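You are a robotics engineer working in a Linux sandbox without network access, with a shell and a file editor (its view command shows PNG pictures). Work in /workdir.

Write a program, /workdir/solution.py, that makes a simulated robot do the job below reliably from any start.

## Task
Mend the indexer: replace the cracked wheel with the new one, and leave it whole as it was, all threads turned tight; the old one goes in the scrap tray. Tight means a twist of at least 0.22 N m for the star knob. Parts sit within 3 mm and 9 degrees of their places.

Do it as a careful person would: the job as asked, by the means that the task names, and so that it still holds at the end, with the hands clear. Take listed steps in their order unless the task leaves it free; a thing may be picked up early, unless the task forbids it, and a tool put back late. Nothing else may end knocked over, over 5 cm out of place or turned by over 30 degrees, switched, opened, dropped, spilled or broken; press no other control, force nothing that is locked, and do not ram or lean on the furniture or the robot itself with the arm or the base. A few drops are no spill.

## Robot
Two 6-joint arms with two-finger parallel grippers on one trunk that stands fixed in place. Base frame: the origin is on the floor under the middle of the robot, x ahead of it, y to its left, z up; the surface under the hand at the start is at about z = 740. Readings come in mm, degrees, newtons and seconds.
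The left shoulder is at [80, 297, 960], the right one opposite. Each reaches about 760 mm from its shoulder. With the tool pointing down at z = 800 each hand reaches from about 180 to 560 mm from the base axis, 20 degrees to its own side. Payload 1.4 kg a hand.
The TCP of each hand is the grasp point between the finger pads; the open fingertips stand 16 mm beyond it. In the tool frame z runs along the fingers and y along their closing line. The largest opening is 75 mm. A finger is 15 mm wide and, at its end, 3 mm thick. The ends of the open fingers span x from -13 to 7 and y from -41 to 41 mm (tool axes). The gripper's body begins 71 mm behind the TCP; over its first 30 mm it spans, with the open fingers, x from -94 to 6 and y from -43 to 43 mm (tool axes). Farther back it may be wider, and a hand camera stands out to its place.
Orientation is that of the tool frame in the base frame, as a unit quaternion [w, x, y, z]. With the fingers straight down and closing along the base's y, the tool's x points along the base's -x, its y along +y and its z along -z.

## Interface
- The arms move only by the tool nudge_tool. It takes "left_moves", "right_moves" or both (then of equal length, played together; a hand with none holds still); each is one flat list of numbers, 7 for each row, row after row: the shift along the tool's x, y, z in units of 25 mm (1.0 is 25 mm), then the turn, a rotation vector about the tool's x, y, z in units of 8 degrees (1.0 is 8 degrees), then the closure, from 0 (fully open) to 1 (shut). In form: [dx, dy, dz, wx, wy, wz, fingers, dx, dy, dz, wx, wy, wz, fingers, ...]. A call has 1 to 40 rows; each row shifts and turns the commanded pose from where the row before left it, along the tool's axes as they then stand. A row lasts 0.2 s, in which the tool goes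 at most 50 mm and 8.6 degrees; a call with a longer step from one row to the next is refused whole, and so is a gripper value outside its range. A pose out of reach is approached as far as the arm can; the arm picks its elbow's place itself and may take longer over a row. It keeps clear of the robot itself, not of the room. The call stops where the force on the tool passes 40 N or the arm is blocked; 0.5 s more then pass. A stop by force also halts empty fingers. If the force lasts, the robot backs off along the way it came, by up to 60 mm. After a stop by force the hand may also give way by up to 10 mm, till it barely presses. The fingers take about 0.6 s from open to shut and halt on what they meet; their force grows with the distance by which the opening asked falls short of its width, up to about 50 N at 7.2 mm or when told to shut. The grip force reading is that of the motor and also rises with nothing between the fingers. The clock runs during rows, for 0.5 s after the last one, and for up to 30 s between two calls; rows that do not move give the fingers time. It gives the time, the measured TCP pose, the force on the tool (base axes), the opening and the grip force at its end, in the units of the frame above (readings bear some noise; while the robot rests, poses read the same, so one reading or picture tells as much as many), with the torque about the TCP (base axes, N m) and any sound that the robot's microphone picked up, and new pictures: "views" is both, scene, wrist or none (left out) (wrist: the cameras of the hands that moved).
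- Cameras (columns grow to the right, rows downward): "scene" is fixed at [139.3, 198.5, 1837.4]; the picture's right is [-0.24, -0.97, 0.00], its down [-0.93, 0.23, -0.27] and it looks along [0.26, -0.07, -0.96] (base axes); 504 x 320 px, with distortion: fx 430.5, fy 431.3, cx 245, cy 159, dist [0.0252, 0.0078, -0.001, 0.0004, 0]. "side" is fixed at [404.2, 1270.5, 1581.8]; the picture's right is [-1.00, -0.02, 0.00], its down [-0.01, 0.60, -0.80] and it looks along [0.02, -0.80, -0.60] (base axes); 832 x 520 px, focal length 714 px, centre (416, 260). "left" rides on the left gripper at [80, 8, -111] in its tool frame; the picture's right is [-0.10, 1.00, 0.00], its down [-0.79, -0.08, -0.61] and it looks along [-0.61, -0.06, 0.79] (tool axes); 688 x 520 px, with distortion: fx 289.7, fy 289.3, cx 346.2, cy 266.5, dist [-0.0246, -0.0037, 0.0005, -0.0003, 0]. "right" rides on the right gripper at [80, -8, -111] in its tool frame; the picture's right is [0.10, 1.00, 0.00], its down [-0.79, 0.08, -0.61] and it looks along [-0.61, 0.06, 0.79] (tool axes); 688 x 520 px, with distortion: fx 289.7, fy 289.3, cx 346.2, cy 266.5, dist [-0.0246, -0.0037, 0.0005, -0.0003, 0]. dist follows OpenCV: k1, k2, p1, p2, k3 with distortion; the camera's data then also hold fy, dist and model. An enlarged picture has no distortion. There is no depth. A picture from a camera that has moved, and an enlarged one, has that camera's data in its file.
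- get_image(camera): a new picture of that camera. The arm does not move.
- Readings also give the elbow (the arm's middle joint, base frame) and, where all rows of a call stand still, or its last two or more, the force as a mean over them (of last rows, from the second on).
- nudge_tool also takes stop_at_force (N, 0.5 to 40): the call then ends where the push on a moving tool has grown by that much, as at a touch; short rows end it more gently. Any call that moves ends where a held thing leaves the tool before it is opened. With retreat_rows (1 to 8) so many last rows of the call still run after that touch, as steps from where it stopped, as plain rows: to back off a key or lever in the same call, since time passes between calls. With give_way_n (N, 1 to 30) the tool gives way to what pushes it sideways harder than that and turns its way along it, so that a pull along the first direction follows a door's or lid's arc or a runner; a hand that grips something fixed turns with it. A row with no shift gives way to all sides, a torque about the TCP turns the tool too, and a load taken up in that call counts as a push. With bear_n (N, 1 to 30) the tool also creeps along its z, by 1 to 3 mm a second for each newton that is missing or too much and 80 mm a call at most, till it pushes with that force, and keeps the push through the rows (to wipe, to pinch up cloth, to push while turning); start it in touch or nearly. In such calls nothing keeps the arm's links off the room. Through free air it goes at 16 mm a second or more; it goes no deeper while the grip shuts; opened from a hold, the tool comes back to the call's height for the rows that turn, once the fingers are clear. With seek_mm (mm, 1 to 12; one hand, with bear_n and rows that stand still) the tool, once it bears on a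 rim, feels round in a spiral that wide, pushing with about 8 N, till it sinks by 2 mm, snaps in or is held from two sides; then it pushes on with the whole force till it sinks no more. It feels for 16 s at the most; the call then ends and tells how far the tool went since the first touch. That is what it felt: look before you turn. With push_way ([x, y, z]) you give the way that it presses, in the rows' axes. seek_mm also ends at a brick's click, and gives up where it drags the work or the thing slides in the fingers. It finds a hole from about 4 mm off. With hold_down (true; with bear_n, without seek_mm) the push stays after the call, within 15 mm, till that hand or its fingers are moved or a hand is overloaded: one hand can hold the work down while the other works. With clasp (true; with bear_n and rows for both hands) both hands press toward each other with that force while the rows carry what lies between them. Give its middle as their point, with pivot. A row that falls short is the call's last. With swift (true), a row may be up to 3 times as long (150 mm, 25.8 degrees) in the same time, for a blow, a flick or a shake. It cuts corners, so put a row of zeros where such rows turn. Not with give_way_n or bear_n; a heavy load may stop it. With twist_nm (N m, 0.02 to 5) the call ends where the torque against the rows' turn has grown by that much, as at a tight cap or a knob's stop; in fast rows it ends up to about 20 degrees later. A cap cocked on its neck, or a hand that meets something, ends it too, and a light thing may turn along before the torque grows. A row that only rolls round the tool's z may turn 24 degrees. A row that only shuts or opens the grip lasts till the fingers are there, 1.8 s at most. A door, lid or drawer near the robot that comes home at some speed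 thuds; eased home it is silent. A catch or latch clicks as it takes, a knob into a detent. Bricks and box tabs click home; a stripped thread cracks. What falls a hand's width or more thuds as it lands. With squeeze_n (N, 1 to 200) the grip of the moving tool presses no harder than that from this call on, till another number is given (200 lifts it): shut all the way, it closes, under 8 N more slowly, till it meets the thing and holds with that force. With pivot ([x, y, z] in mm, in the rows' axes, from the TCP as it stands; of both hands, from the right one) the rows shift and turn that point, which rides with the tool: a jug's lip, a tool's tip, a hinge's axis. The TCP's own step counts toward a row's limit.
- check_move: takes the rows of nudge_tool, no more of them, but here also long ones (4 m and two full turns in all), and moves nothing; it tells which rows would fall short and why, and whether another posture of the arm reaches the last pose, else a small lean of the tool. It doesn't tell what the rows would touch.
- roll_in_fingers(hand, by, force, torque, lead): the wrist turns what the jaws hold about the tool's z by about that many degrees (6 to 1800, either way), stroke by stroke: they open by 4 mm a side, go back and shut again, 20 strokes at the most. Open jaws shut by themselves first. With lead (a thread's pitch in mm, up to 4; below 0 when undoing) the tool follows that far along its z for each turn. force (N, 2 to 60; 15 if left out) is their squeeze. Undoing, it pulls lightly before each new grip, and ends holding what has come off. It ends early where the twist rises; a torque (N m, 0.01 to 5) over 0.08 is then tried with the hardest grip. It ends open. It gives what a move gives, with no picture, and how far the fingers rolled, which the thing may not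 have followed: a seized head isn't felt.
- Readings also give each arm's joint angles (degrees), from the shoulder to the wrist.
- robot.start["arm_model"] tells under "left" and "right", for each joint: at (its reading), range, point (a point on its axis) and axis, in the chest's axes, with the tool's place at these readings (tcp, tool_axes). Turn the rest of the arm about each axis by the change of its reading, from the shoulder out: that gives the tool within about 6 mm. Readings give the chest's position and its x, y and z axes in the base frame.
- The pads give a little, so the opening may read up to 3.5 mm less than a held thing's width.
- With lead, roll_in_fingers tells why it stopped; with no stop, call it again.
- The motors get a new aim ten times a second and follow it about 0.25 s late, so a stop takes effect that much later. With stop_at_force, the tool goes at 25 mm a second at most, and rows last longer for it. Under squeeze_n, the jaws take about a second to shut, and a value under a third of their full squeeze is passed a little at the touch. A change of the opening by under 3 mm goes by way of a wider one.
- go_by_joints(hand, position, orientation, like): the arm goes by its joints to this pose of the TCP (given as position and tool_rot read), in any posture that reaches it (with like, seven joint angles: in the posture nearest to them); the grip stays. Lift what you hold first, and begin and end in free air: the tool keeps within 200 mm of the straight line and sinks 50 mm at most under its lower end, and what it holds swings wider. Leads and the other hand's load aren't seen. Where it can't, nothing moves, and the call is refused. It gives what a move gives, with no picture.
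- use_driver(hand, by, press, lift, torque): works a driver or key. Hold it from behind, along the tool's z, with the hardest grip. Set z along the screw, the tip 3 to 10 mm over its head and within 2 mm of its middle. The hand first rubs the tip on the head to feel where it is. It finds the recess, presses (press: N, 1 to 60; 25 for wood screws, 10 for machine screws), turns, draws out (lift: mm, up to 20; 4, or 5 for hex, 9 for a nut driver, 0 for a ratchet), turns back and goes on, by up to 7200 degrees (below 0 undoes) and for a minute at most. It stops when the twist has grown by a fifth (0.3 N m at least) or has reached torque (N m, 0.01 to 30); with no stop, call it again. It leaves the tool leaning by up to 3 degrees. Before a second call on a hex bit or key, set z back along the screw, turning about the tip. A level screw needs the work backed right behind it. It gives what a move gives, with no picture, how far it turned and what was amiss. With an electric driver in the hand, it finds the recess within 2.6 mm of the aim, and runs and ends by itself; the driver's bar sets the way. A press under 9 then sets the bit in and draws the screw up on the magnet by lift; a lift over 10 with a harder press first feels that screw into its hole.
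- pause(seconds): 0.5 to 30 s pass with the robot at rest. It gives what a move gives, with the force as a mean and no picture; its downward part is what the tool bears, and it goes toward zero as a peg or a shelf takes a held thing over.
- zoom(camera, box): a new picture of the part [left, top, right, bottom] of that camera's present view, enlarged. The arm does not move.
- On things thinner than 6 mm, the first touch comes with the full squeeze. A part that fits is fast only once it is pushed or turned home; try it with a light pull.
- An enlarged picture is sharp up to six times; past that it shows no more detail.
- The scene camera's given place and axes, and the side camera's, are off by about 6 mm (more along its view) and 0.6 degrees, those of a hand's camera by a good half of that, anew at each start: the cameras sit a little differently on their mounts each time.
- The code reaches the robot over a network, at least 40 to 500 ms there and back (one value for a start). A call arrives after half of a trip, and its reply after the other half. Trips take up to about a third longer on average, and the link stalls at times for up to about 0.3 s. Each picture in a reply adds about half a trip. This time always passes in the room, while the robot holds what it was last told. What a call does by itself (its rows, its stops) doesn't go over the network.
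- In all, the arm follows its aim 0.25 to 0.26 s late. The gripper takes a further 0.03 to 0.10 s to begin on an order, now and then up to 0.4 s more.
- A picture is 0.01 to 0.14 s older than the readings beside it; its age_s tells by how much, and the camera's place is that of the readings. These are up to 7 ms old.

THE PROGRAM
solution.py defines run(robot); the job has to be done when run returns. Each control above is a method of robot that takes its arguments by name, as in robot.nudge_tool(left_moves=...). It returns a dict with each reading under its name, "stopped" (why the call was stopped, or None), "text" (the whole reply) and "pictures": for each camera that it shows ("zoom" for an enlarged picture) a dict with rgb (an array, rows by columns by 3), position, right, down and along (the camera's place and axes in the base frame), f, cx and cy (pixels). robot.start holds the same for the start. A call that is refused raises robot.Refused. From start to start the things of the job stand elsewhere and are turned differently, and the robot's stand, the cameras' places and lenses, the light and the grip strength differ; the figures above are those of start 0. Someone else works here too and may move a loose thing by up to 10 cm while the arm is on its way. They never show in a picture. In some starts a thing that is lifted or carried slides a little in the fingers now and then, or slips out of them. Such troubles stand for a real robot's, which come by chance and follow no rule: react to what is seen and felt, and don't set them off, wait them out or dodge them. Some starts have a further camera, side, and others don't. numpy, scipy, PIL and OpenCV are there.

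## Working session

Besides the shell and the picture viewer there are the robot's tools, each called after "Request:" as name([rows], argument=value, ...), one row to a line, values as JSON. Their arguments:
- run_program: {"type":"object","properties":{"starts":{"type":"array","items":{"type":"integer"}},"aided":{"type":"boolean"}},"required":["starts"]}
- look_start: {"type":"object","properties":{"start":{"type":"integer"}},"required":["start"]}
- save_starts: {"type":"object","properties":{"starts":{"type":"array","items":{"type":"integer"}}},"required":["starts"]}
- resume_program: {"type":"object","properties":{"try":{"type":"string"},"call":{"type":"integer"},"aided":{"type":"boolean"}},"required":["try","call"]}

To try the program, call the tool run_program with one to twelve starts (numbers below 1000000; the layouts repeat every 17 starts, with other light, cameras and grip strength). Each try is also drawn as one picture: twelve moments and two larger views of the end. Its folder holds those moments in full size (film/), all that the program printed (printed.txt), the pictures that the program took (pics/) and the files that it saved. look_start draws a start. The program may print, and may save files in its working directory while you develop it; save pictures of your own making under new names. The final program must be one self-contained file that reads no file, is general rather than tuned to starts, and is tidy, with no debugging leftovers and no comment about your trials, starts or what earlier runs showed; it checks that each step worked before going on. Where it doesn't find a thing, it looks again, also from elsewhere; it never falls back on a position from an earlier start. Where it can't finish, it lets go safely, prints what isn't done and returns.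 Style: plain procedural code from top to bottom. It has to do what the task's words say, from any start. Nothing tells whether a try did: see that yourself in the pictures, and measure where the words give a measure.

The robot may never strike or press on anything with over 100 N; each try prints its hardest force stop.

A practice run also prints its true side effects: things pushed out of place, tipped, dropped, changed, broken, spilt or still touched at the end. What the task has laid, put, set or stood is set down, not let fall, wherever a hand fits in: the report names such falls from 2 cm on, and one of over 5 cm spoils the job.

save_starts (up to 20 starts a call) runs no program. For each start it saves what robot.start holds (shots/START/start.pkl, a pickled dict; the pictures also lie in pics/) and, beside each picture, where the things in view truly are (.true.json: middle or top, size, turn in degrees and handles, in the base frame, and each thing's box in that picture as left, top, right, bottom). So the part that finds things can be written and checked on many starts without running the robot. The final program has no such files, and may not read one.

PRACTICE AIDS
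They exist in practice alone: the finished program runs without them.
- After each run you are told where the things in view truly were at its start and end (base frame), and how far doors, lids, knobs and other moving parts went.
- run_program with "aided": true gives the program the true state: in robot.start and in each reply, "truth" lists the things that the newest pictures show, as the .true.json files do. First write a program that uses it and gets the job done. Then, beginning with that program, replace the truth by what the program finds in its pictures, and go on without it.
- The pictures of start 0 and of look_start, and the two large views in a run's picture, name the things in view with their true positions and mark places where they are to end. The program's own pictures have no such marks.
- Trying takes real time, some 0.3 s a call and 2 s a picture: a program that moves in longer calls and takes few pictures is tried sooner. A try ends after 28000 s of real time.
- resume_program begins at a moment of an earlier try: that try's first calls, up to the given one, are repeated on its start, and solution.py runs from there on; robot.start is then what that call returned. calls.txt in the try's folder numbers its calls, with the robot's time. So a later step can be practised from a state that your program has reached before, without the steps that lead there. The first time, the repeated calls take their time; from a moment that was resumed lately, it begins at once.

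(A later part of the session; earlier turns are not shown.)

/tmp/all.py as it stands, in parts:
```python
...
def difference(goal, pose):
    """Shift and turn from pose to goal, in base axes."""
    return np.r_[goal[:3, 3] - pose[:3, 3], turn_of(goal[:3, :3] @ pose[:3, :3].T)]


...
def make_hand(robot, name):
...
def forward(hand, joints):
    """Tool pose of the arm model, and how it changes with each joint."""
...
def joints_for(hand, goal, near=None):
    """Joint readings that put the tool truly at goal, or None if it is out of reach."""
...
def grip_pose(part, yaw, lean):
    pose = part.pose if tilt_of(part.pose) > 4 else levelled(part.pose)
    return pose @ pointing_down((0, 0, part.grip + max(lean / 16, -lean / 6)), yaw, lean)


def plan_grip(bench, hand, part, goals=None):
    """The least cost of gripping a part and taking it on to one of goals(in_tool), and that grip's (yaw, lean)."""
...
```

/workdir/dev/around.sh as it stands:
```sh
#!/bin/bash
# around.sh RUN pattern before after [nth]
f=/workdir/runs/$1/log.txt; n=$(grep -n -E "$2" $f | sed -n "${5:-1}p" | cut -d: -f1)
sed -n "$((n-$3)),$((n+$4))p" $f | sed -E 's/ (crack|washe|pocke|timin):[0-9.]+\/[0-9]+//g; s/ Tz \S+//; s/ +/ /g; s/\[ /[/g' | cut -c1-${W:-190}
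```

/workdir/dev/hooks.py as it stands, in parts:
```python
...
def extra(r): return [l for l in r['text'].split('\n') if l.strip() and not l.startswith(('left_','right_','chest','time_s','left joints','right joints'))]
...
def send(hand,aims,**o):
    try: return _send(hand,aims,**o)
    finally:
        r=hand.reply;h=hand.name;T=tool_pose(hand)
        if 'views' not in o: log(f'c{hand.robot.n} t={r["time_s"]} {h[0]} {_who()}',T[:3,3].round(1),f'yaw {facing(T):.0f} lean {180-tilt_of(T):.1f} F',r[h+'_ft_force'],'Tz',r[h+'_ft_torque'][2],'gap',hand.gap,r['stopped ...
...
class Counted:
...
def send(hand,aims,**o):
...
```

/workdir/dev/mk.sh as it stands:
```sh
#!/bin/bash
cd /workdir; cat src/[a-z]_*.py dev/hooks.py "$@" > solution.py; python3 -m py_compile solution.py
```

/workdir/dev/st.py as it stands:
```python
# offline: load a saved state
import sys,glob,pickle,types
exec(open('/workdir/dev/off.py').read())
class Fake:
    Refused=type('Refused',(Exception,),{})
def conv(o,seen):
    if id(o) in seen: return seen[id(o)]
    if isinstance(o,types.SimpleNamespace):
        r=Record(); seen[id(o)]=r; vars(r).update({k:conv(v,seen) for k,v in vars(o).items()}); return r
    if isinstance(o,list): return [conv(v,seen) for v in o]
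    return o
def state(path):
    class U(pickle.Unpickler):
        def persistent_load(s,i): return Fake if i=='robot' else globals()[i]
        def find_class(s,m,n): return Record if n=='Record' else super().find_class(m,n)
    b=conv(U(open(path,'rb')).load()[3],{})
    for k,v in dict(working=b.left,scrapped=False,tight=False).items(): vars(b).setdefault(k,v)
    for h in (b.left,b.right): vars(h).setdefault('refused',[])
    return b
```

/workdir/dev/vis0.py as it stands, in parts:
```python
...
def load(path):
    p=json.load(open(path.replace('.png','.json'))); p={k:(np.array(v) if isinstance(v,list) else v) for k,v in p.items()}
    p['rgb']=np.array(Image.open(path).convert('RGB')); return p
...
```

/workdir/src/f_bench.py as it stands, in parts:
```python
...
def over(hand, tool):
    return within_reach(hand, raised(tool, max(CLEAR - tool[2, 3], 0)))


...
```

View /workdir/runs/024_start58/film.png

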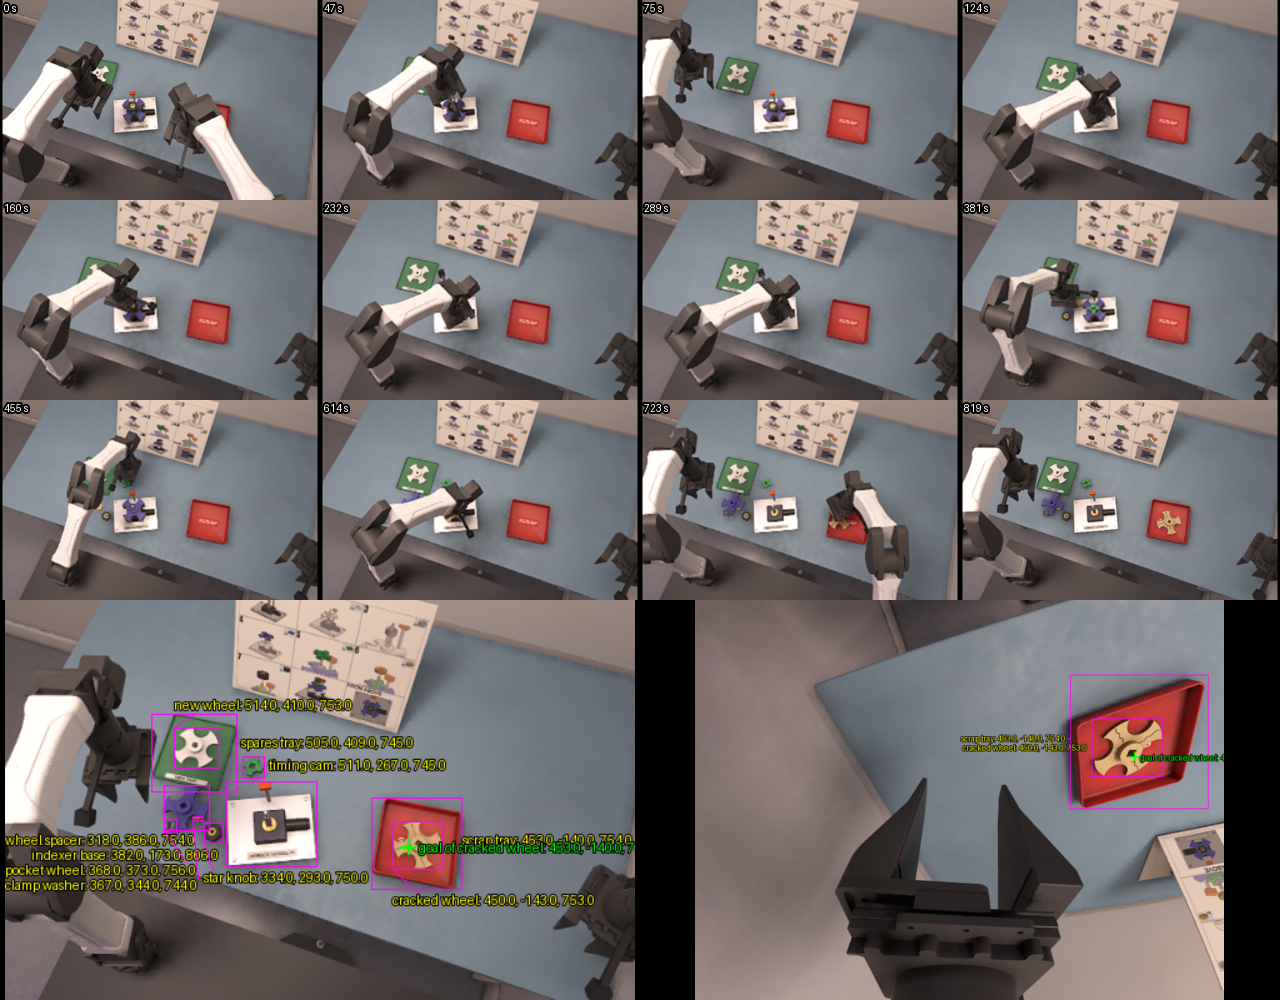

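```bash
cd /workdir && cat dev/off.py | head -30; cat > /tmp/a.py <<'EOF'
exec(open('/workdir/dev/st.py').read())
np.set_printoptions(precision=1,suppress=True,linewidth=200)
for k in (18,19):
    b=state(f'/workdir/runs/024_start58/state{k}.pkl'); h=b.left
    c,g=plan_grip(b,h,b.new,partial(seatings,b,h,b.new)); T=grip_pose(b.new,*g); O=over(h,T)
    print(k,c,g,T[:3,3],O[:3,3],'joints at over',joints_for(h,O),'at grip',joints_for(h,T)); print(' now',h.joints,'aim',h.aim,'fric',h.friction,'cal',h.calibration[:9])
    print(' cart', difference(forward(h,h.aim)[0],forward(h,h.joints)[0]), h.limits.T)
EOF
python3 /tmp/a.py
```

```text
# offline helpers
import sys,glob,pickle,io
exec(''.join(open(f).read() for f in sorted(glob.glob('/workdir/src/[a-z]_*.py'))))
np.set_printoptions(precision=2,suppress=True,linewidth=220)
from PIL import Image
def load_fit(path,before=False):
    d=pickle.load(open(path,'rb')); hand=Record(**{'hue':None,**d['hand']}); hand.reply=d['reading']
    if before: hand.calibration=d['cal0']; hand.doubt=d['doubt0']
    pics=[prepared(hand,{**p,'rgb':cv2.imdecode(p['png'],1)}) for p in d['pictures']]
    return hand,pics,d['things']
def overlay(hand,picture,things,scale=1):
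    im=cv2.resize(picture['rgb'],None,fx=scale,fy=scale,interpolation=cv2.INTER_CUBIC); poses=in_camera(hand,things)
    for k in range(len(things)):
        e=visible_edges(picture,things,poses,k)
        if len(e)<4: continue
        uv,n=pixels_and_normals(picture,poses[k],e); d,g=nearest_edge(picture,uv,n,3)
        for q,a,b in zip(uv,d,g): cv2.circle(im,tuple(int(t) for t in np.round(((q+.5)*scale-.5)*8)),8,(0,255,0) if abs(a)<1.2 and b>2.5 else (255,0,0),-1,cv2.LINE_AA,3)
    return im
def mont(ims,cols,path='/tmp/m.jpg'):
    h=max(i.shape[0] for i in ims); w=max(i.shape[1] for i in ims); W=np.zeros((h*((len(ims)+cols-1)//cols),w*cols,3),np.uint8)
    for i,im in enumerate(ims): W[(i//cols)*h:][:im.shape[0],(i%cols)*w:][:,:im.shape[1]]=im
    Image.fromarray(W).save(path,quality=90)
def p6(T): return np.r_[T[:3,3],yaw_of(T),tilt_of(T)]
def load_snap(path):
    d=pickle.load(open(path,'rb')); hand,pics,_=load_fit(path); return hand,pics[0],d.get('truth')
def tpose(t): return upright(t['centre'][0],t['centre'][1],t['foot_top_z'][0],t['yaw'])
18 0.3144451653230891 (np.float64(30.0), 0) [509.6 415.1 766.5] [509.6 415.1 914. ] joints at over [-16.8  55.3  36.9  81.9  90.5  20.5] at grip [-16.8  59.6  62.9  51.6  90.5  20.5]
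 now [-22.2   4.9  98.5  71.   91.5  -0.6] aim [-22.4   3.9  99.7  69.   90.1  -1.5] fric [0.2 1.1 0.9 0.7 0.9 0.8] cal [-1.3 -0.7  1.7  4.8 -0.5 -2.6 25.8 -9.4 -4. ]
 cart [ 3.7 -1.1 -0.9 -0.5 -2.2 -0.8] [[-148.  -88.    2.  -88.    2. -118.]
 [ 173.  118.  175.   88.  178.  118.]]
19 0.009871829505215146 (np.float64(30.0), 0) [509.6 415.1 766.5] [480.6 407.7 914. ] joints at over [-17.1  44.   57.2  72.9  90.5  20.3] at grip [-16.8  59.6  62.9  51.6  90.5  20.5]
 now [-17.5  55.   37.5  76.   91.3  20.3] aim [-17.5  55.   37.5  76.   91.3  20.3] fric [0.3 1.2 1.1 0.7 0.9 0.9] cal [-1.3 -0.7  1.7  4.8 -0.5 -2.6 25.8 -9.4 -4. ]
 cart [0. 0. 0. 0. 0. 0.] [[-148.  -88.    2.  -88.    2. -118.]
 [ 173.  118.  175.   88.  178.  118.]]
```

```bash
cd /workdir && cat > /tmp/a.py <<'EOF'
import glob,pickle,numpy as np
np.set_printoptions(precision=1,suppress=True,linewidth=200)
for d in sorted(glob.glob('runs/024_*')+glob.glob('runs/019_*')):
    rows=[]
    for f in sorted(glob.glob(d+'/fit*.pkl')):
        try: x=pickle.load(open(f,'rb'))
        except Exception as e: continue
        h=x['hand']
        if h['name']=='left': rows.append([*h['joints'],h['aim'][3],h['calibration'][3]])
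    if not rows: continue
    r=np.array(rows); o=np.argsort(-r[:,3])[:4]
    print(d[5:],'cal %.1f'%r[-1,7],' | '.join('%.1f (aim %.1f roll %.0f)'%(r[i,3],r[i,6],r[i,5]) for i in o))
EOF
python3 /tmp/a.py; grep -l "out of reach" runs/0{19,24}_*/log.txt
```

```text
019_start35 cal -3.7 85.7 (aim 86.1 roll -33) | 83.7 (aim 83.2 roll 5) | 83.3 (aim 83.8 roll 13) | 83.2 (aim 83.8 roll -51)
019_start36 cal 1.1 82.5 (aim 83.1 roll -42) | 77.4 (aim 77.0 roll 0) | 75.9 (aim 76.6 roll -10) | 71.2 (aim 71.7 roll -86)
019_start37 cal 1.9 83.7 (aim 84.6 roll -2) | 83.7 (aim 84.6 roll -2) | 83.7 (aim 84.3 roll -64) | 83.7 (aim 84.3 roll -64)
019_start38 cal 0.4 79.5 (aim 80.4 roll -24) | 77.6 (aim 77.2 roll -0) | 74.2 (aim 75.0 roll 15) | 73.5 (aim 73.0 roll -64)
019_start39 cal -0.0 81.5 (aim 82.3 roll -45) | 77.9 (aim 77.4 roll -0) | 77.9 (aim 78.8 roll -25) | 69.7 (aim 70.5 roll -11)
019_start41 cal 4.3 77.6 (aim 77.2 roll -0) | 74.7 (aim 75.7 roll -47) | 73.1 (aim 72.3 roll -64) | 73.1 (aim 72.3 roll -64)
019_start42 cal 2.2 83.9 (aim 84.2 roll -65) | 83.9 (aim 84.2 roll -65) | 83.1 (aim 81.9 roll 65) | 83.1 (aim 81.9 roll 65)
019_start44 cal 0.4 83.0 (aim 83.3 roll -1) | 83.0 (aim 83.3 roll -1) | 82.4 (aim 82.7 roll -64) | 82.4 (aim 82.7 roll -64)
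019_start45 cal 0.9 84.8 (aim 85.6 roll 92) | 77.5 (aim 77.1 roll 0) | 77.5 (aim 78.0 roll -64) | 77.5 (aim 78.0 roll -64)
019_start47 cal -0.7 83.4 (aim 82.7 roll 79) | 80.1 (aim 80.7 roll -23) | 79.7 (aim 79.7 roll -3) | 79.7 (aim 79.7 roll -3)
024_start51 cal 1.9 77.8 (aim 77.3 roll -0) | 76.4 (aim 76.0 roll -64) | 76.4 (aim 76.0 roll -64) | 73.3 (aim 73.8 roll 70)
024_start52 cal -3.6 85.3 (aim 85.5 roll -87) | 84.2 (aim 84.4 roll -24) | 83.5 (aim 84.1 roll -32) | 83.2 (aim 83.0 roll 75)
024_start54 cal 1.4 85.1 (aim 85.5 roll -65) | 85.1 (aim 85.5 roll -65) | 84.5 (aim 85.7 roll 33) | 84.3 (aim 84.8 roll -3)
024_start57 cal -0.2 84.2 (aim 84.5 roll -17) | 84.1 (aim 84.6 roll -58) | 81.8 (aim 82.4 roll 108) | 81.8 (aim 82.4 roll 108)
024_start58 cal 4.8 78.9 (aim 83.4 roll 74) | 78.9 (aim 83.4 roll 74) | 78.4 (aim 83.4 roll 74) | 78.4 (aim 83.4 roll 74)
024_start59 cal 1.5 83.9 (aim 83.8 roll 66) | 83.9 (aim 83.8 roll 66) | 83.0 (aim 83.6 roll -65) | 83.0 (aim 83.6 roll -65)
024_start60 cal 0.1 85.8 (aim 86.4 roll -4) | 81.3 (aim 82.2 roll -35) | 77.6 (aim 77.2 roll 1) | 76.1 (aim 76.2 roll 2)
024_start61 cal -0.9 85.9 (aim 86.1 roll 106) | 83.3 (aim 83.6 roll -1) | 83.3 (aim 83.6 roll -1) | 82.3 (aim 82.9 roll -65)
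024_start63 cal 1.8 85.5 (aim 85.6 roll -65) | 85.5 (aim 85.6 roll -65) | 83.5 (aim 83.9 roll -6) | 83.2 (aim 82.8 roll 0)
024_start65 cal 1.4 79.2 (aim 79.2 roll -25) | 77.7 (aim 77.3 roll 0) | 77.4 (aim 77.0 roll -64) | 77.4 (aim 77.0 roll -64)
024_start66 cal 2.3 82.9 (aim 83.2 roll -1) | 82.9 (aim 83.2 roll -1) | 82.8 (aim 83.2 roll -1) | 82.8 (aim 83.2 roll -1)
024_start67 cal -1.3 86.6 (aim 86.8 roll -1) | 86.6 (aim 86.8 roll -1) | 86.6 (aim 86.8 roll -1) | 86.6 (aim 86.8 roll -1)
runs/024_start58/log.txt
```

```bash
cd /workdir && cat > /tmp/a.py <<'EOF'
import glob,pickle,numpy as np
np.set_printoptions(precision=1,suppress=True,linewidth=200)
d='runs/024_start58'
last=None
for f in sorted(glob.glob(d+'/fit*.pkl')):
    x=pickle.load(open(f,'rb')); h=x['hand']
    if h['name']=='left' and h['aim'][3]>72 and (last is None or abs(h['aim']-last).max()>.1): print(f[-10:],h['joints'],h['aim']-h['joints'],h['calibration'][:6],x['reading']['left_joint angles'],x['reading']['left_ft_force'],x['reading']['left_ft_torque']); last=h['aim']
exec(open('/workdir/dev/st.py').read())
class U(pickle.Unpickler):
    def persistent_load(s,i): return Fake if i=='robot' else globals()[i]
S=U(open(d+'/state1.pkl','rb')).load()[2]; print(S['left_joint angles'],S['left_position'],S['left_tool_rot'])
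EOF
python3 /tmp/a.py; head -12 runs/024_start58/log.txt | cut -c1-170
```

```text
fit001.pkl [30.1 25.2 77.6 77.7 89.7  0.1] [ 0.3  1.1 -0.8 -0.5  0.7 -0.6] [0. 0. 0. 0. 0. 0.] [30.1, 25.1, 0.0, 77.7, 77.6, 89.7, 0.1] [-5.9, 3.8, -2.7] [-0.02, 0.07, 0.03]
fit002.pkl [ 29.8  23.7  84.   72.2  89.9 -63.6] [-0.3 -1.   0.5 -0.2  0.1 -0.3] [-1.5 -0.3 -0.2  1.3 -0.7  1.1] [29.8, 23.7, 0.0, 84.0, 72.3, 89.9, -63.6] [5.6, -4.1, 1.8] [-0.01, 0.06, 0.07]
fit004.pkl [ 26.6  24.3  83.   72.9  89.8 -63.8] [ 0.3 -1.4  1.  -0.7 -0.5 -0.6] [ 0.8  0.7  0.5  4.4 -0.3 -0.7] [26.5, 24.3, 0.0, 83.1, 72.7, 89.8, -63.9] [2.9, -0.7, -0.1] [0.01, 0.02, 0.06]
fit075.pkl [45.8 51.3 37.3 78.4 90.8 74. ] [-0.2 -1.  -0.4  5.1 -1.   0.5] [-1.1 -0.6  1.8  5.  -0.5 -2.4] [45.8, 51.5, 0.0, 36.9, 78.7, 90.9, 74.1] [-3.0, 2.9, -4.9] [-0.36, -0.47, -0.04]
[3.8, -2.5, 0.0, 100.5, 81.5, 89.2, 3.6] [276.7, 280.6, 1008.3] [0.003, 0.002, 1.0, -0.007]
STATE 0 call 0
===== get_ready cpu 1
c1 t=3.9 r travel<go_over<stand_by<take_over [ 312.2 -394.5  966.5] yaw -20 lean 0.6 F [5.9, -1.3, 1.4] Tz -0.06 gap 75.1 
c2 t=6.4 l travel<go_over<find_indexer<get_ready [352.4 129.6 963. ] yaw -30 lean 0.6 F [-5.9, 3.8, -2.7] Tz 0.03 gap 74.9 
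  fit1 calibrate_camera<find_indexer<get_ready<worked dT [0. 0. 0. 0. 0. 0.] finge:1.00/72 [352.4  129.6  963.   149.98 179.42] in [0. 0. 0.] 
  sightings pocket wheel 821.0 0.60@[391. 157.] 0.19@[343. 133.] 0.16@[367. 204.]
c5 t=13.8 l travel<go_over<find_indexer<get_ready [390.  155.9 944.2] yaw -93 lean 0.2 F [5.3, -4.2, 1.7] Tz 0.08 gap 74.9 
  sightings pocket wheel 821.0 0.62@[390. 158.] 0.17@[371. 207.] 0.17@[437. 181.]
  fit2 lock_on<sight_indexer<find_indexer<get_ready dT [-1.37 -1.65  3.44 -0.27  0.98 -3.42] index:0.29/37 [389.57 157.54 740.   -66.     0.  ] ERR [  7.6 -15.5   0.5] 1.
  fit3 lock_on<sight_indexer<find_indexer<get_ready dT [ 0.12 -2.3  -4.18  0.64  0.37 -0.68] index:0.27/34 crack:0.29/19 pocke:0.35/45 timin:0.53/21 washe:0.33/2 star :0.
c7 t=22.9 l travel<go_over<find_indexer<get_ready [399.7 271.7 965.9] yaw -6 lean 0.5 F [-6.9, 0.6, -3.3] Tz -0.07 gap 74.9 
  sightings pocket wheel 821.0 0.66@[400. 174.] 0.18@[376. 222.] 0.16@[447. 198.]
```

```bash
cd /workdir && cat > /tmp/a.py <<'EOF'
import glob,pickle,numpy as np
np.set_printoptions(precision=1,suppress=True,linewidth=200)
A=[]
for d in sorted(glob.glob('runs/024_*')+glob.glob('runs/019_*')):
    last=None
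    for f in sorted(glob.glob(d+'/fit*.pkl')):
        try: x=pickle.load(open(f,'rb'))
        except Exception: continue
        h=x['hand']
        if last is None or abs(h['aim']-last).max()>.1: A.append((f[5:],h['name'],h['joints'],h['aim']-h['joints'],h['calibration'][:6])); last=h['aim']
pickle.dump(A,open('/tmp/A.pkl','wb'))
print(len(A))
print('stretched & high pitch')
for a in A:
    if a[2][2]<48 and a[2][3]>70: print(a[0],a[1][0],a[2],a[3],'cal',a[4][1:4])
print('big gaps')
for a in A:
    if abs(a[3]).max()>3.3: print(a[0],a[1][0],a[2],a[3])
EOF
python3 /tmp/a.py | cut -c1-160 | head -70
```

```text
2401
stretched & high pitch
019_start35/fit026.pkl l [ 23.5  69.4  42.5  72.   89.5 -38.4] [-0.4  1.1 -0.6 -0.7  0.2 -0.4] cal [-0.4  0.3 -3.4]
019_start35/fit027.pkl l [ 23.5  68.9  39.6  74.7  89.5 -38. ] [ 0.  -1.4 -0.6  0.5  0.1  0. ] cal [-0.3  0.2 -3.4]
019_start35/fit100.pkl l [ 24.7  67.4  40.6  75.7  89.4 -51.9] [-0.4  1.2 -0.8 -0.6 -0.6 -0.4] cal [-0.   0.  -3.5]
019_start36/fit064.pkl l [ 15.   52.6  43.2  82.5  90.6 -42.5] [ 0.   1.1 -1.   0.7 -0.1  0.1] cal [-0.5  0.6  1.4]
019_start37/fit004.pkl l [27.3 51.7 40.4 83.7 87.3 -1.9] [-0.3  1.1 -0.5  1.  -0.4  0.9] cal [0.1 0.3 2. ]
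019_start37/fit058.pkl l [ 0.1 56.  37.6 82.8 88.2 56.4] [-0.2 -1.7 -0.5  0.9  0.  -0.6] cal [-1.7  2.1  2.2]
019_start37/fit066.pkl l [ 2.  55.2 38.1 82.6 88.5 29.3] [-0.1 -1.9 -0.7  0.8  0.1 -0.2] cal [-1.7  2.1  2.3]
019_start37/fit075.pkl l [ 3.7 53.6 41.9 83.3 89.2 15.8] [-0.1 -1.6 -1.1  0.9  0.  -0.1] cal [-1.8  1.8  1.4]
019_start39/fit080.pkl l [ 16.2  50.3  47.8  81.5  86.5 -45. ] [ 0.   1.2 -0.9  0.8  0.   0. ] cal [-0.2  0.7  0. ]
019_start42/fit004.pkl l [24.3 51.9 39.8 82.7 87.5  0.2] [-0.3  1.1 -0.5  1.8 -0.5  0.8] cal [0.4 0.3 2.3]
019_start42/fit006.pkl l [19.  48.7 46.7 83.1 88.  65.1] [-0.3 -1.2  0.6 -1.2  0.4  0.7] cal [0.3 0.5 2.3]
019_start42/fit073.pkl l [-24.2  56.5  36.4  82.4  88.6 109.4] [-0.3 -1.3 -0.9  1.3 -0.  -0.3] cal [0.5 0.8 2.1]
019_start45/fit058.pkl l [-22.   55.3  38.1  84.8  88.6  92.5] [-0.3 -1.3 -1.2  0.8  0.1 -0.2] cal [0.1 0.5 1.3]
019_start47/fit046.pkl l [ 28.2  67.4  41.9  70.2  87.2 -61.1] [ 0.1 -1.2 -0.8  0.6 -0.1  0.1] cal [-0.2  0.6 -0.8]
019_start47/fit067.pkl l [18.8 50.9 47.1 83.4 87.6 79.2] [-0.3 -1.7  1.  -0.7  0.1 -0.1] cal [-0.6  0.8 -0.7]
024_start51/fit047.pkl l [40.6 54.2 36.4 70.2 88.9  0.9] [ 0.   1.1  0.1  0.1 -0.7 -0.3] cal [-0.3  1.3  2. ]
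024_start51/fit090.pkl r [ 57.6  56.2  38.8  83.8 109.3   0.1] [ 0.   1.6 -1.1  0.9 -0.1  0.1] cal [0.5 0.3 2.3]
024_start52/fit034.pkl l [12.8 69.5 44.6 72.8 78.2 71.8] [ 0.4  1.4 -1.2 -0.2  0.1  0.5] cal [ 0.  -0.  -3.8]
024_start52/fit035.pkl l [12.9 71.5 36.6 79.2 78.5 71.7] [ 0.1 -2.3  0.4 -0.4  0.1  0.1] cal [ 0.  -0.1 -3.8]
024_start52/fit097.pkl l [16.  65.2 45.2 73.1 89.4 75.4] [ 0.3  0.8  0.3 -0.6 -0.7 -0.1] cal [ 0.2  0.1 -3.9]
024_start54/fit004.pkl l [27.3 52.2 39.4 83.4 87.5 -2.1] [-0.4  1.1 -0.5  1.8 -0.8  0.6] cal [0.1 0.4 1.9]
024_start54/fit055.pkl l [-16.7  54.6  37.   83.3  88.5 -45.6] [ 0.1 -1.1  0.2  1.3  0.1 -0.1] cal [-0.1  1.1  2.1]
024_start54/fit060.pkl l [-17.4  54.1  39.8  83.2  88.6 -46.7] [-0.1  1.5 -1.2  1.1  0.  -0.1] cal [-0.2  0.8  1.7]
024_start54/fit121.pkl l [26.3 48.1 44.6 84.3 88.4 -3.5] [-0.3  1.1 -0.3  0.5  0.4  0.5] cal [-0.7  1.   2. ]
024_start54/fit173.pkl l [ 0.7 53.2 41.6 81.9 88.3 72.1] [-0.2 -1.6 -0.9  0.7 -0.  -0.3] cal [-0.6  1.2  2.2]
024_start54/fit194.pkl l [27.3 50.3 46.6 79.4 87.4 -6.3] [ 0.2  1.3 -0.7  0.5  0.3  0.5] cal [-0.7  1.8  1.6]
024_start57/fit101.pkl l [ 15.6  53.5  43.4  84.1  90.  -58.1] [ 0.2 -1.4 -0.8  0.5 -0.   0.2] cal [-0.7  0.6 -0.2]
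024_start57/fit121.pkl l [ -1.3  50.2  47.5  81.8  90.  108.2] [-0.   1.5 -1.   0.5 -0.  -0. ] cal [-0.7  0.6 -0.2]
024_start57/fit142.pkl l [ -2.3  53.1  43.8  84.2  89.9 -17.2] [-0.  -1.4 -0.5  0.4 -0.1  0.1] cal [-0.5  0.6 -0.4]
024_start58/fit075.pkl l [45.8 51.3 37.3 78.4 90.8 74. ] [-0.2 -1.  -0.4  5.1 -1.   0.5] cal [-0.6  1.8  5. ]
024_start58/fit084.pkl r [ 24.6  50.1  46.8  77.7  75.7 -26.8] [ 0.2  0.8 -0.7  0.3  0.1  0.2] cal [0.5 0.3 1.2]
024_start59/fit004.pkl l [24.4 52.5 38.7 82.1 88.   0.3] [-0.3  1.2 -0.7  2.8 -0.8  0.3] cal [0.3 0.3 2.2]
024_start59/fit006.pkl l [19.  49.5 45.6 83.9 87.8 65.8] [-0.3 -1.4  0.8 -0.1 -0.6  0.4] cal [0.3 0.3 2.3]
024_start59/fit060.pkl r [ 22.2  67.6  39.5  71.4  87.7 -81.4] [ 0.1 -1.4 -0.9  0.7  0.1  0.1] cal [0.2 0.2 0.9]
024_start59/fit064.pkl l [-24.3  52.7  43.3  81.2  88.5 109.5] [-0.3 -1.5 -1.1  0.8  0.1 -1.1] cal [ 0.8 -0.1  2.7]
024_start60/fit103.pkl l [23.  54.7 39.  85.8 90.3 -3.8] [ 0.1  1.  -0.9  0.6  0.   0.1] cal [-0.   0.2  0.4]
024_start61/fit059.pkl r [20.6 66.7 39.6 70.5 91.  37.8] [ 0.  -2.2  0.3  0.  -0.   0. ] cal [0.3 0.3 0.2]
024_start61/fit062.pkl l [-31.   56.2  36.7  85.9  90.5 105.6] [-0.3  0.9 -0.3  0.2  0.1 -0.3] cal [0.4 0.2 0.4]
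024_start63/fit004.pkl l [34.8 49.5 44.3 83.2 89.1  0. ] [-0.3  1.2 -0.8 -0.4 -0.5  0.5] cal [0.2 0.3 2.1]
024_start63/fit039.pkl l [ 9.9 50.  45.7 81.3 89.  -5.7] [ 0.2  0.6  0.6 -0.6 -0.2  0.5] cal [0.5 0.3 2. ]
024_start63/fit049.pkl r [43.1 54.9 37.1 72.1 89.4 -1.5] [ 0.1  1.3 -0.2  0.2 -0.1  0. ] cal [-0.3  0.7 -0. ]
024_start63/fit065.pkl l [ 69.6  69.6  35.4  72.   88.7 -37.3] [ 0.  -1.  -1.3  0.9 -0.   0. ] cal [0.8 0.6 1.9]
024_start63/fit148.pkl l [11.  54.5 39.6 83.5 89.5 -5.9] [-0.  -1.4 -0.7  0.5  0.   0.1] cal [-0.   0.8  1.9]
024_start63/fit177.pkl l [34.  50.1 46.7 79.4 88.4  2. ] [ 0.2  1.  -0.3  0.1 -0.8 -0.6] cal [-0.2  1.   1.8]
024_start65/fit050.pkl r [28.3 68.2 38.7 76.2 80.9 78.6] [ 0.3  1.6 -1.  -0.2  0.1  0.4] cal [ 0.3  0.  -1.9]
024_start65/fit051.pkl r [28.6 70.4 41.9 70.4 81.  78.5] [ 0.1  1.4  0.9 -0.6  0.  -0.2] cal [ 0.2  0.  -2. ]
024_start65/fit058.pkl r [ 1.5 67.1 44.2 70.9 91.2 78.2] [ 0.3  1.3 -0.7 -0.7  0.1  0.8] cal [ 0.2 -0.  -2. ]
024_start65/fit059.pkl r [ 1.3 67.3 40.5 73.9 91.4 77.7] [-0.  -2.1  0.6 -0.1  0.1  0.1] cal [ 0.2 -0.  -1.9]
024_start66/fit219.pkl r [ 57.4  46.3  47.8  84.1  91.7 -67.9] [ 0.2  0.9 -0.2  0.4  0.5 -0.3] cal [0.2 0.2 1.5]
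024_start67/fit068.pkl l [-2.9 50.4 47.5 83.7 90.2 17.8] [-0.2 -1.2 -1.2  0.8  0.  -0. ] cal [ 0.4 -0.1 -1.8]
big gaps
019_start37/fit078.pkl l [ 2.  63.8 46.2 69.4 89.  90.1] [ 0.4  2.3 -4.6 -0.5  0.   0.6]
019_start41/fit048.pkl l [ 15.6  63.9  50.6  61.7  90.9 -29.1] [-0.2  4.  -7.2 -0.3 -0.7  0. ]
024_start58/fit011.pkl l [  30.1   10.9  111.7   53.1   90.6 -101.5] [ 0.2  1.7  1.1 -4.  -0.9 -0.2]
024_start58/fit075.pkl l [45.8 51.3 37.3 78.4 90.8 74. ] [-0.2 -1.  -0.4  5.1 -1.   0.5]
024_start58/fit092.pkl l [-16.4  49.3  74.7  51.7  90.6  20.9] [ -0.4   6.4 -14.4   4.6  -0.1  -1.1]
024_start58/fit094.pkl l [-16.4  54.6  74.2  50.6  90.4  21.3] [ -0.2   4.5 -11.2   1.6   0.1  -0.7]
024_start59/fit009.pkl l [  29.5   37.4   73.9   67.5   88.3 -106.8] [ 0.1  2.1  0.5 -3.7 -0.3  0.5]
```

```bash
cd /workdir && cat > dev/probe_reach.py <<'EOF'
def run(robot):
    robot=Counted(robot); h=make_hand(robot,'left')
    def goto(joints):
        r=send(h,[h.aim+(joints-h.aim)*s for s in np.linspace(0,1,6)[1:]]); h.aim=joints
        d=difference(forward(h,joints)[0],forward(h,h.joints)[0])
        print('cmd',joints[1:4],'got',h.joints[1:4].round(1),'miss %.1f mm %.1f deg'%(norm(d[:3]),norm(d[3:])),[x[:130] for x in extra(r)])
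    for sh,wr in ((50,70),(45,82)):
        goto(np.array([-30.,sh-15,70,wr,90,20]))
        for el in (50,42,38,35,32,28,24,20,50):
            try: goto(np.array([-30.,sh,el,wr,90,20]))
            except Trouble as e: print(el,e); h.aim=h.joints
    for el in (14,20,25,30,36,45):
        j=np.array([0,45,el,70,90,0.]); T=forward(h,j)[0]; print(el,norm(T[:3,3]-240*T[:3,2]-h.points[1]).round(1))
    print(h.points,h.zero)
EOF
bash dev/mk.sh dev/probe_reach.py
```

```text
(no output)
```

Request:
run_program(starts=[58], aided=true)

```text
start 58: the program ran to its end; ended at 39 s after 20 calls; force stops 1, the hardest at 40 N; side effects: none; picture: runs/025_start58/film.png
truly, at the start (base frame, mm): indexer base middle [382.0, 173.0, 806.0], turned -67.0 degrees; new wheel middle [513.0, 410.0, 753.0], turned -85.0 degrees; pocket wheel middle [382.0, 173.0, 830.0], turned -67.0 degrees; timing cam middle [382.0, 173.0, 845.0], turned -67.0 degrees; clamp washer middle [382.0, 173.0, 854.0], turned -67.0 degrees; star knob middle [382.0, 173.0, 867.0], turned -67.0 degrees; cracked wheel middle [382.0, 173.0, 799.0], turned -67.0 degrees; scrap tray top [453.0, -140.0, 744.0], turned -83.0 degrees; scrap tray middle [453.0, -140.0, 754.0], turned -83.0 degrees; spares tray middle [505.0, 409.0, 745.0], turned -85.0 degrees
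truly, at the end (base frame, mm): indexer base middle [382.0, 173.0, 806.0], turned -67.0 degrees; new wheel middle [513.0, 410.0, 753.0], turned -85.0 degrees; pocket wheel middle [382.0, 173.0, 830.0], turned -67.0 degrees; timing cam middle [382.0, 173.0, 845.0], turned -67.0 degrees; clamp washer middle [382.0, 173.0, 854.0], turned -67.0 degrees; star knob middle [382.0, 173.0, 867.0], turned -67.0 degrees; cracked wheel middle [382.0, 173.0, 799.0], turned -67.0 degrees; scrap tray top [453.0, -140.0, 744.0], turned -83.0 degrees; spares tray middle [505.0, 409.0, 745.0], turned -85.0 degrees; scrap tray middle [453.0, -140.0, 754.0], turned -83.0 degrees
cmd [35. 70. 70.] got [33.9 70.7 70.9] miss 8.5 mm 1.6 deg []
cmd [50. 50. 70.] got [48.9 50.9 69.2] miss 5.6 mm 1.3 deg []
cmd [50. 42. 70.] got [48.6 42.9 69.2] miss 8.4 mm 1.5 deg []
cmd [50. 38. 70.] got [48.7 39.7 69.5] miss 5.5 mm 0.8 deg []
cmd [50. 35. 70.] got [49.7 35.3 70.2] miss 4.4 mm 0.9 deg []
cmd [50. 32. 70.] got [49.6 31.4 70.5] miss 7.5 mm 0.9 deg []
cmd [50. 28. 70.] got [48.5 28.9 69.2] miss 10.7 mm 1.6 deg []
cmd [50. 24. 70.] got [48.7 27.3 69.5] miss 9.1 mm 1.7 deg []
cmd [50. 20. 70.] got [51.2 29.9 70.4] miss 69.9 mm 11.5 deg ['stops so far: 1, the hardest at 40 N', 'stopped in row 2 (left hand): the force on the tool passed its limit at 40 N (the readings are from after the stop); the commanded']
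cmd [50. 50. 70.] got [50.7 58.6 70.9] miss 57.9 mm 10.3 deg ['stops so far: 1, the hardest at 40 N']
cmd [30. 70. 82.] got [32.  72.8 83. ] miss 25.0 mm 5.9 deg ['stops so far: 1, the hardest at 40 N']
cmd [45. 50. 82.] got [43.3 58.4 81.1] miss 34.0 mm 5.9 deg ['stops so far: 1, the hardest at 40 N']
cmd [45. 42. 82.] got [44.1 49.1 80.5] miss 28.4 mm 4.7 deg ['stops so far: 1, the hardest at 40 N']
cmd [45. 38. 82.] got [44.3 45.1 79.9] miss 28.3 mm 4.4 deg ['stops so far: 1, the hardest at 40 N']
cmd [45. 35. 82.] got [44.  43.2 79.4] miss 30.6 mm 4.6 deg ['stops so far: 1, the hardest at 40 N']
cmd [45. 32. 82.] got [44.3 38.8 78.6] miss 24.4 mm 2.8 deg ['stops so far: 1, the hardest at 40 N']
cmd [45. 28. 82.] got [45.1 33.4 77.2] miss 23.9 mm 1.0 deg ['stops so far: 1, the hardest at 40 N']
cmd [45. 24. 82.] got [45.5 29.1 75.6] miss 28.0 mm 1.1 deg ['stops so far: 1, the hardest at 40 N']
cmd [45. 20. 82.] got [46.1 25.1 73.1] miss 36.4 mm 2.7 deg ['stops so far: 1, the hardest at 40 N']
cmd [45. 50. 82.] got [47.4 56.6 80.5] miss 47.0 mm 7.6 deg ['stops so far: 1, the hardest at 40 N']
14 472.6
20 471.6
25 469.8
30 467.2
36 462.8
45 453.9
[[  59.9  300.   919. ]
 [  79.9  298.6  959.9]
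 [  68.6  299.4 1223.7]
 [ 319.   282.7 1248.8]
 [ 359.   280.  1175. ]
 [ 319.8  282.2 1139.5]] [  3.82  -2.45 100.5   81.54  89.22   3.58]
```

```bash
cd /workdir && cat > dev/probe_reach.py <<'EOF'
def run(robot):
    robot=Counted(robot); h=make_hand(robot,'left')
    def goto(joints):
        r=send(h,[h.aim+(joints-h.aim)*s for s in np.linspace(0,1,8)[1:]]+[joints]*3)
        d=difference(forward(h,joints)[0],forward(h,h.joints)[0])
        print('cmd',joints[1:4],'got',h.joints[1:4].round(1),'miss %.1f mm %.1f deg'%(norm(d[:3]),norm(d[3:])),r['left_ft_force'],[x[:330] for x in extra(r)])
    for sh,el in ((30,70),(50,45),(52,36)):
        for wr in (70,76,80,84,87,78):
            try: goto(np.array([-30.,sh,el,wr,90,20]))
            except Trouble as e: print(el,e)
EOF
bash dev/mk.sh dev/probe_reach.py
```

```text
(no output)
```

Request:
run_program(starts=[58], aided=true)

```text
start 58: the program ran to its end; ended at 53 s after 18 calls; force stops 0; side effects: none; picture: runs/026_start58/film.png
truly, at the start (base frame, mm): indexer base middle [382.0, 173.0, 806.0], turned -67.0 degrees; new wheel middle [513.0, 410.0, 753.0], turned -85.0 degrees; pocket wheel middle [382.0, 173.0, 830.0], turned -67.0 degrees; timing cam middle [382.0, 173.0, 845.0], turned -67.0 degrees; clamp washer middle [382.0, 173.0, 854.0], turned -67.0 degrees; star knob middle [382.0, 173.0, 867.0], turned -67.0 degrees; cracked wheel middle [382.0, 173.0, 799.0], turned -67.0 degrees; scrap tray top [453.0, -140.0, 744.0], turned -83.0 degrees; scrap tray middle [453.0, -140.0, 754.0], turned -83.0 degrees; spares tray middle [505.0, 409.0, 745.0], turned -85.0 degrees
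truly, at the end (base frame, mm): indexer base middle [382.0, 173.0, 806.0], turned -67.0 degrees; new wheel middle [513.0, 410.0, 753.0], turned -85.0 degrees; pocket wheel middle [382.0, 173.0, 830.0], turned -67.0 degrees; timing cam middle [382.0, 173.0, 845.0], turned -67.0 degrees; clamp washer middle [382.0, 173.0, 854.0], turned -67.0 degrees; star knob middle [382.0, 173.0, 867.0], turned -67.0 degrees; cracked wheel middle [382.0, 173.0, 799.0], turned -67.0 degrees; scrap tray top [453.0, -140.0, 744.0], turned -83.0 degrees; spares tray middle [505.0, 409.0, 745.0], turned -85.0 degrees; scrap tray middle [453.0, -140.0, 754.0], turned -83.0 degrees
cmd [30. 70. 70.] got [28.5 71.6 70. ] miss 7.3 mm 0.8 deg [-6.9, -3.3, -3.2] []
cmd [30. 70. 76.] got [28.7 71.4 75.2] miss 3.4 mm 0.7 deg [-6.9, -3.1, -3.2] []
cmd [30. 70. 80.] got [28.9 71.2 79.1] miss 2.1 mm 0.9 deg [-6.2, -3.4, -1.7] []
cmd [30. 70. 84.] got [28.9 71.  83.1] miss 1.9 mm 1.0 deg [-5.7, -2.6, -2.0] []
cmd [30. 70. 87.] got [29.  71.  83.2] miss 12.0 mm 3.9 deg [-4.4, -2.5, -4.1] []
cmd [30. 70. 78.] got [28.9 71.  78.5] miss 7.0 mm 0.5 deg [-5.2, -2.0, -2.2] []
cmd [50. 45. 70.] got [48.3 46.9 70.2] miss 8.9 mm 0.6 deg [-8.5, -4.5, -3.7] []
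cmd [50. 45. 76.] got [48.3 46.7 74.3] miss 6.3 mm 1.7 deg [-3.8, -1.3, -1.0] []
cmd [50. 45. 80.] got [48.7 46.  79.2] miss 6.2 mm 1.2 deg [-7.5, -3.3, -1.2] []
cmd [50. 45. 84.] got [48.6 46.5 79.4] miss 15.1 mm 4.5 deg [-5.9, -3.4, -2.5] []
cmd [50. 45. 87.] got [48.9 46.5 79.9] miss 25.3 mm 6.7 deg [-4.7, -1.7, -1.8] []
cmd [50. 45. 78.] got [48.8 46.2 78.5] miss 7.3 mm 0.6 deg [-5.3, -2.5, -1.4] []
cmd [52. 36. 70.] got [50.6 37.4 70.3] miss 7.5 mm 0.6 deg [-9.1, -4.7, -3.6] []
cmd [52. 36. 76.] got [50.8 37.9 74.9] miss 3.0 mm 0.5 deg [-7.1, -4.0, -2.4] []
cmd [52. 36. 80.] got [50.9 39.3 77.4] miss 5.7 mm 0.6 deg [-3.9, -2.7, -2.5] []
cmd [52. 36. 84.] got [51.4 39.  78.5] miss 16.5 mm 3.2 deg [5.7, 3.6, 0.5] []
cmd [52. 36. 87.] got [50.8 39.1 77.9] miss 29.6 mm 7.2 deg [-5.8, -3.4, -5.0] []
cmd [52. 36. 78.] got [50.8 38.6 77.3] miss 5.6 mm 0.8 deg [-7.4, -3.9, -2.4] []
```

```bash
cd /workdir && grep -nE "^(=====|TROUBLE|DROP)" runs/024_start61/log.txt | tail -26 | cut -c1-110; W=210 dev/around.sh 024_start61 "not seen well" 6 32 | grep -v "^c[0-9]* .*\(set_gap\|settle\)" | sed -E 's/ F \[[^]]*\]//'
```

```text
483:===== search timing cam cpu 154
493:===== set_aside timing cam left cpu 163
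519:===== put_on timing cam cpu 167
526:TROUBLE the timing cam is not where it was
529:===== search timing cam cpu 169
539:===== put_on timing cam cpu 177
570:===== put_on washer cpu 187
597:===== put_on star knob cpu 196
608:TROUBLE the star knob is not where it was
611:===== search star knob cpu 199
623:===== put_on star knob cpu 206
629:TROUBLE the star knob is not where it was
632:===== search star knob cpu 208
667:===== put_on star knob cpu 227
673:TROUBLE the star knob is not where it was
676:===== search star knob cpu 229
700:===== put_on star knob cpu 242
706:TROUBLE the star knob is not where it was
709:===== search star knob cpu 244
721:===== put_on star knob cpu 253
727:TROUBLE the star knob is not where it was
730:===== search star knob cpu 254
742:===== put_on star knob cpu 262
757:TROUBLE the star knob is not seen well in the hand
770:===== put_on star knob cpu 267
814:===== fasten cpu 289
 fit188 look<look_for<pick<put_on dT [-0.08 0.05 0.19 -0. 0.04 0.1 ] star :0.61/139 [407.97 246.2 751.82 52.35 19.54] ERR [-6.2 1.8 4.8] 3.1 true tilt 158
c691 t=1128.0 l move<rise<lift<pick [407.9 250.8 912.7] yaw 81 lean 19.6 gap 40.9 
 fit189 look<check_load<lift<pick dT [-0. -0. -0.01 -0. -0. -0. ] star :0.53/104 [406.43 244.96 894.89 50.39 19.57] in [-0.27 1.61 18.89] ERR [-5.7 0.6 3.8] 1.1 true tilt 158
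 fit190 look<check_load<lift<pick dT [-0.01 -0. 0.03 -0. 0. 0. ] star :0.49/100 [407.53 245.19 890.34 50.57 20.64] in [-2.16 0.87 23.14] ERR [-4.8 1. -0.8] 1.3 true tilt 158
TROUBLE the star knob is not seen well in the hand
c694 t=1132.7 l travel<go_over<park<recover [346.5 265.4 915.5] yaw 30 lean 0.4 gap 40.9 
c696 t=1136.5 l move<set_down<park<recover [343.3 266.9 777.2] yaw 30 lean 0.9 gap 40.9 
 fit191 look<set_down<park<recover dT [0. -0. -0.01 0. 0. 0. ] star :0.57/113 [342.58 268.81 757.11 0.73 0.65] in [-0.39 1.82 19.46] ERR [-7.4 2.4 3.6] 4.5 true tilt 170
 fit192 look<set_down<park<recover dT [-0. 0.01 0.02 0. -0. -0.01] star :0.50/101 [345.95 270.52 752.83 -0.95 1.68] in [-4.2 1.56 23.73] ERR [-4.4 4.1 -0.7] 2.8 true tilt 170
c699 t=1139.5 l move<set_down<park<recover [343.7 265.7 766.2] yaw 29 lean 0.7 gap 40.9 
c700 t=1140.9 l move<set_down<park<recover [343.7 265.8 765.9] yaw 30 lean 0.8 gap 40.9 
c701 t=1141.9 l let_go<set_down<park<recover [343.4 265.8 766.8] yaw 30 lean 0.8 gap 40.9 
c703 t=1144.5 l move<set_down<park<recover [344.4 266.2 802.6] yaw 30 lean 0.7 gap 59.0 
 fit193 look<look_for<set_down<park dT [0.32 -0.3 0.84 -0.11 -0.17 0.06] star :0.68/155 [345.65 268.67 738.48 -3.22 0.04] ERR [-4.4 2.3 -2. ] 0.5 true tilt 180
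 fit194 look<look_for<set_down<park dT [0.48 0.05 0.57 -0.01 -0.14 0.06] star :0.57/131 [346.51 268.96 738.57 -3.05 0.03] ERR [-3.6 2.6 -1.9] 0.7 true tilt 180
STATE 36 call 705
===== put_on star knob cpu 267
c706 t=1148.7 l move<rise<go_over<pick [344.8 266.4 914.3] yaw 30 lean 0.2 gap 59.0 
c707 t=1149.7 l travel<go_over<pick<put_on [345.2 268.7 913.7] yaw 27 lean 0.2 gap 59.0 
c709 t=1152.7 l move<pick<put_on<worked [343.9 267. 797.3] yaw 27 lean 0.2 gap 59.0 
 fit195 look<look_for<pick<put_on dT [0.08 -0.13 0.12 -0.1 -0.05 0.01] star :0.65/149 [346.6 268.46 738.34 -3.39 0.08] ERR [-3.5 2.1 -2.2] 0.3 true tilt 180
 fit196 look<look_for<pick<put_on dT [0.22 -0.07 0.07 -0.08 -0.04 0.01] star :0.66/150 [346.84 268.33 738.41 -3.33 0.08] ERR [-3.2 2. -2.1] 0.4 true tilt 180
c712 t=1155.4 l move<pick<put_on<worked [346.8 268.6 777.6] yaw 27 lean 0.1 gap 59.0 
c713 t=1156.8 l move<pick<put_on<worked [347.5 267.7 763.2] yaw 26 lean 0.2 gap 59.0 
 fit197 look<look_for<pick<put_on dT [-0.28 0. -0.11 -0.04 0.06 0.01] star :0.68/155 [346.86 268.32 738.59 -3.34 0.33] ERR [-3.3 2. -1.9] 0.4 true tilt 180
 fit198 look<look_for<pick<put_on dT [-0.01 0.01 -0.05 -0.04 0.03 0.01] star :0.69/158 [346.85 268.32 738.54 -3.3 0.34] ERR [-3.3 2. -2. ] 0.4 true tilt 180
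c721 t=1168.0 l move<rise<lift<pick [347.1 269.5 910.1] yaw 27 lean 0.3 gap 39.9 
 fit199 look<check_load<lift<pick dT [-0. 0. 0. 0. 0. -0.] star :0.67/130 [346.84 269.74 890.43 -3.08 0.91] in [-0.18 -0.01 19.9 ] ERR [-2.3 2.3 -2.1] 0.6 true tilt 179
 fit200 look<check_load<lift<pick dT [-0.01 -0. 0. -0. 0. 0. ] star :0.54/107 [347.27 269.81 890.01 -2.4 2.19] in [-0.6 -0.15 20.33] ERR [-1.5 2.5 -2.5] 1.3 true tilt 179
c724 t=1172.2 l travel<go_over<thread_on<start_thread [460.3 162.3 915.2] yaw -15 lean 0.8 gap 39.9 
```

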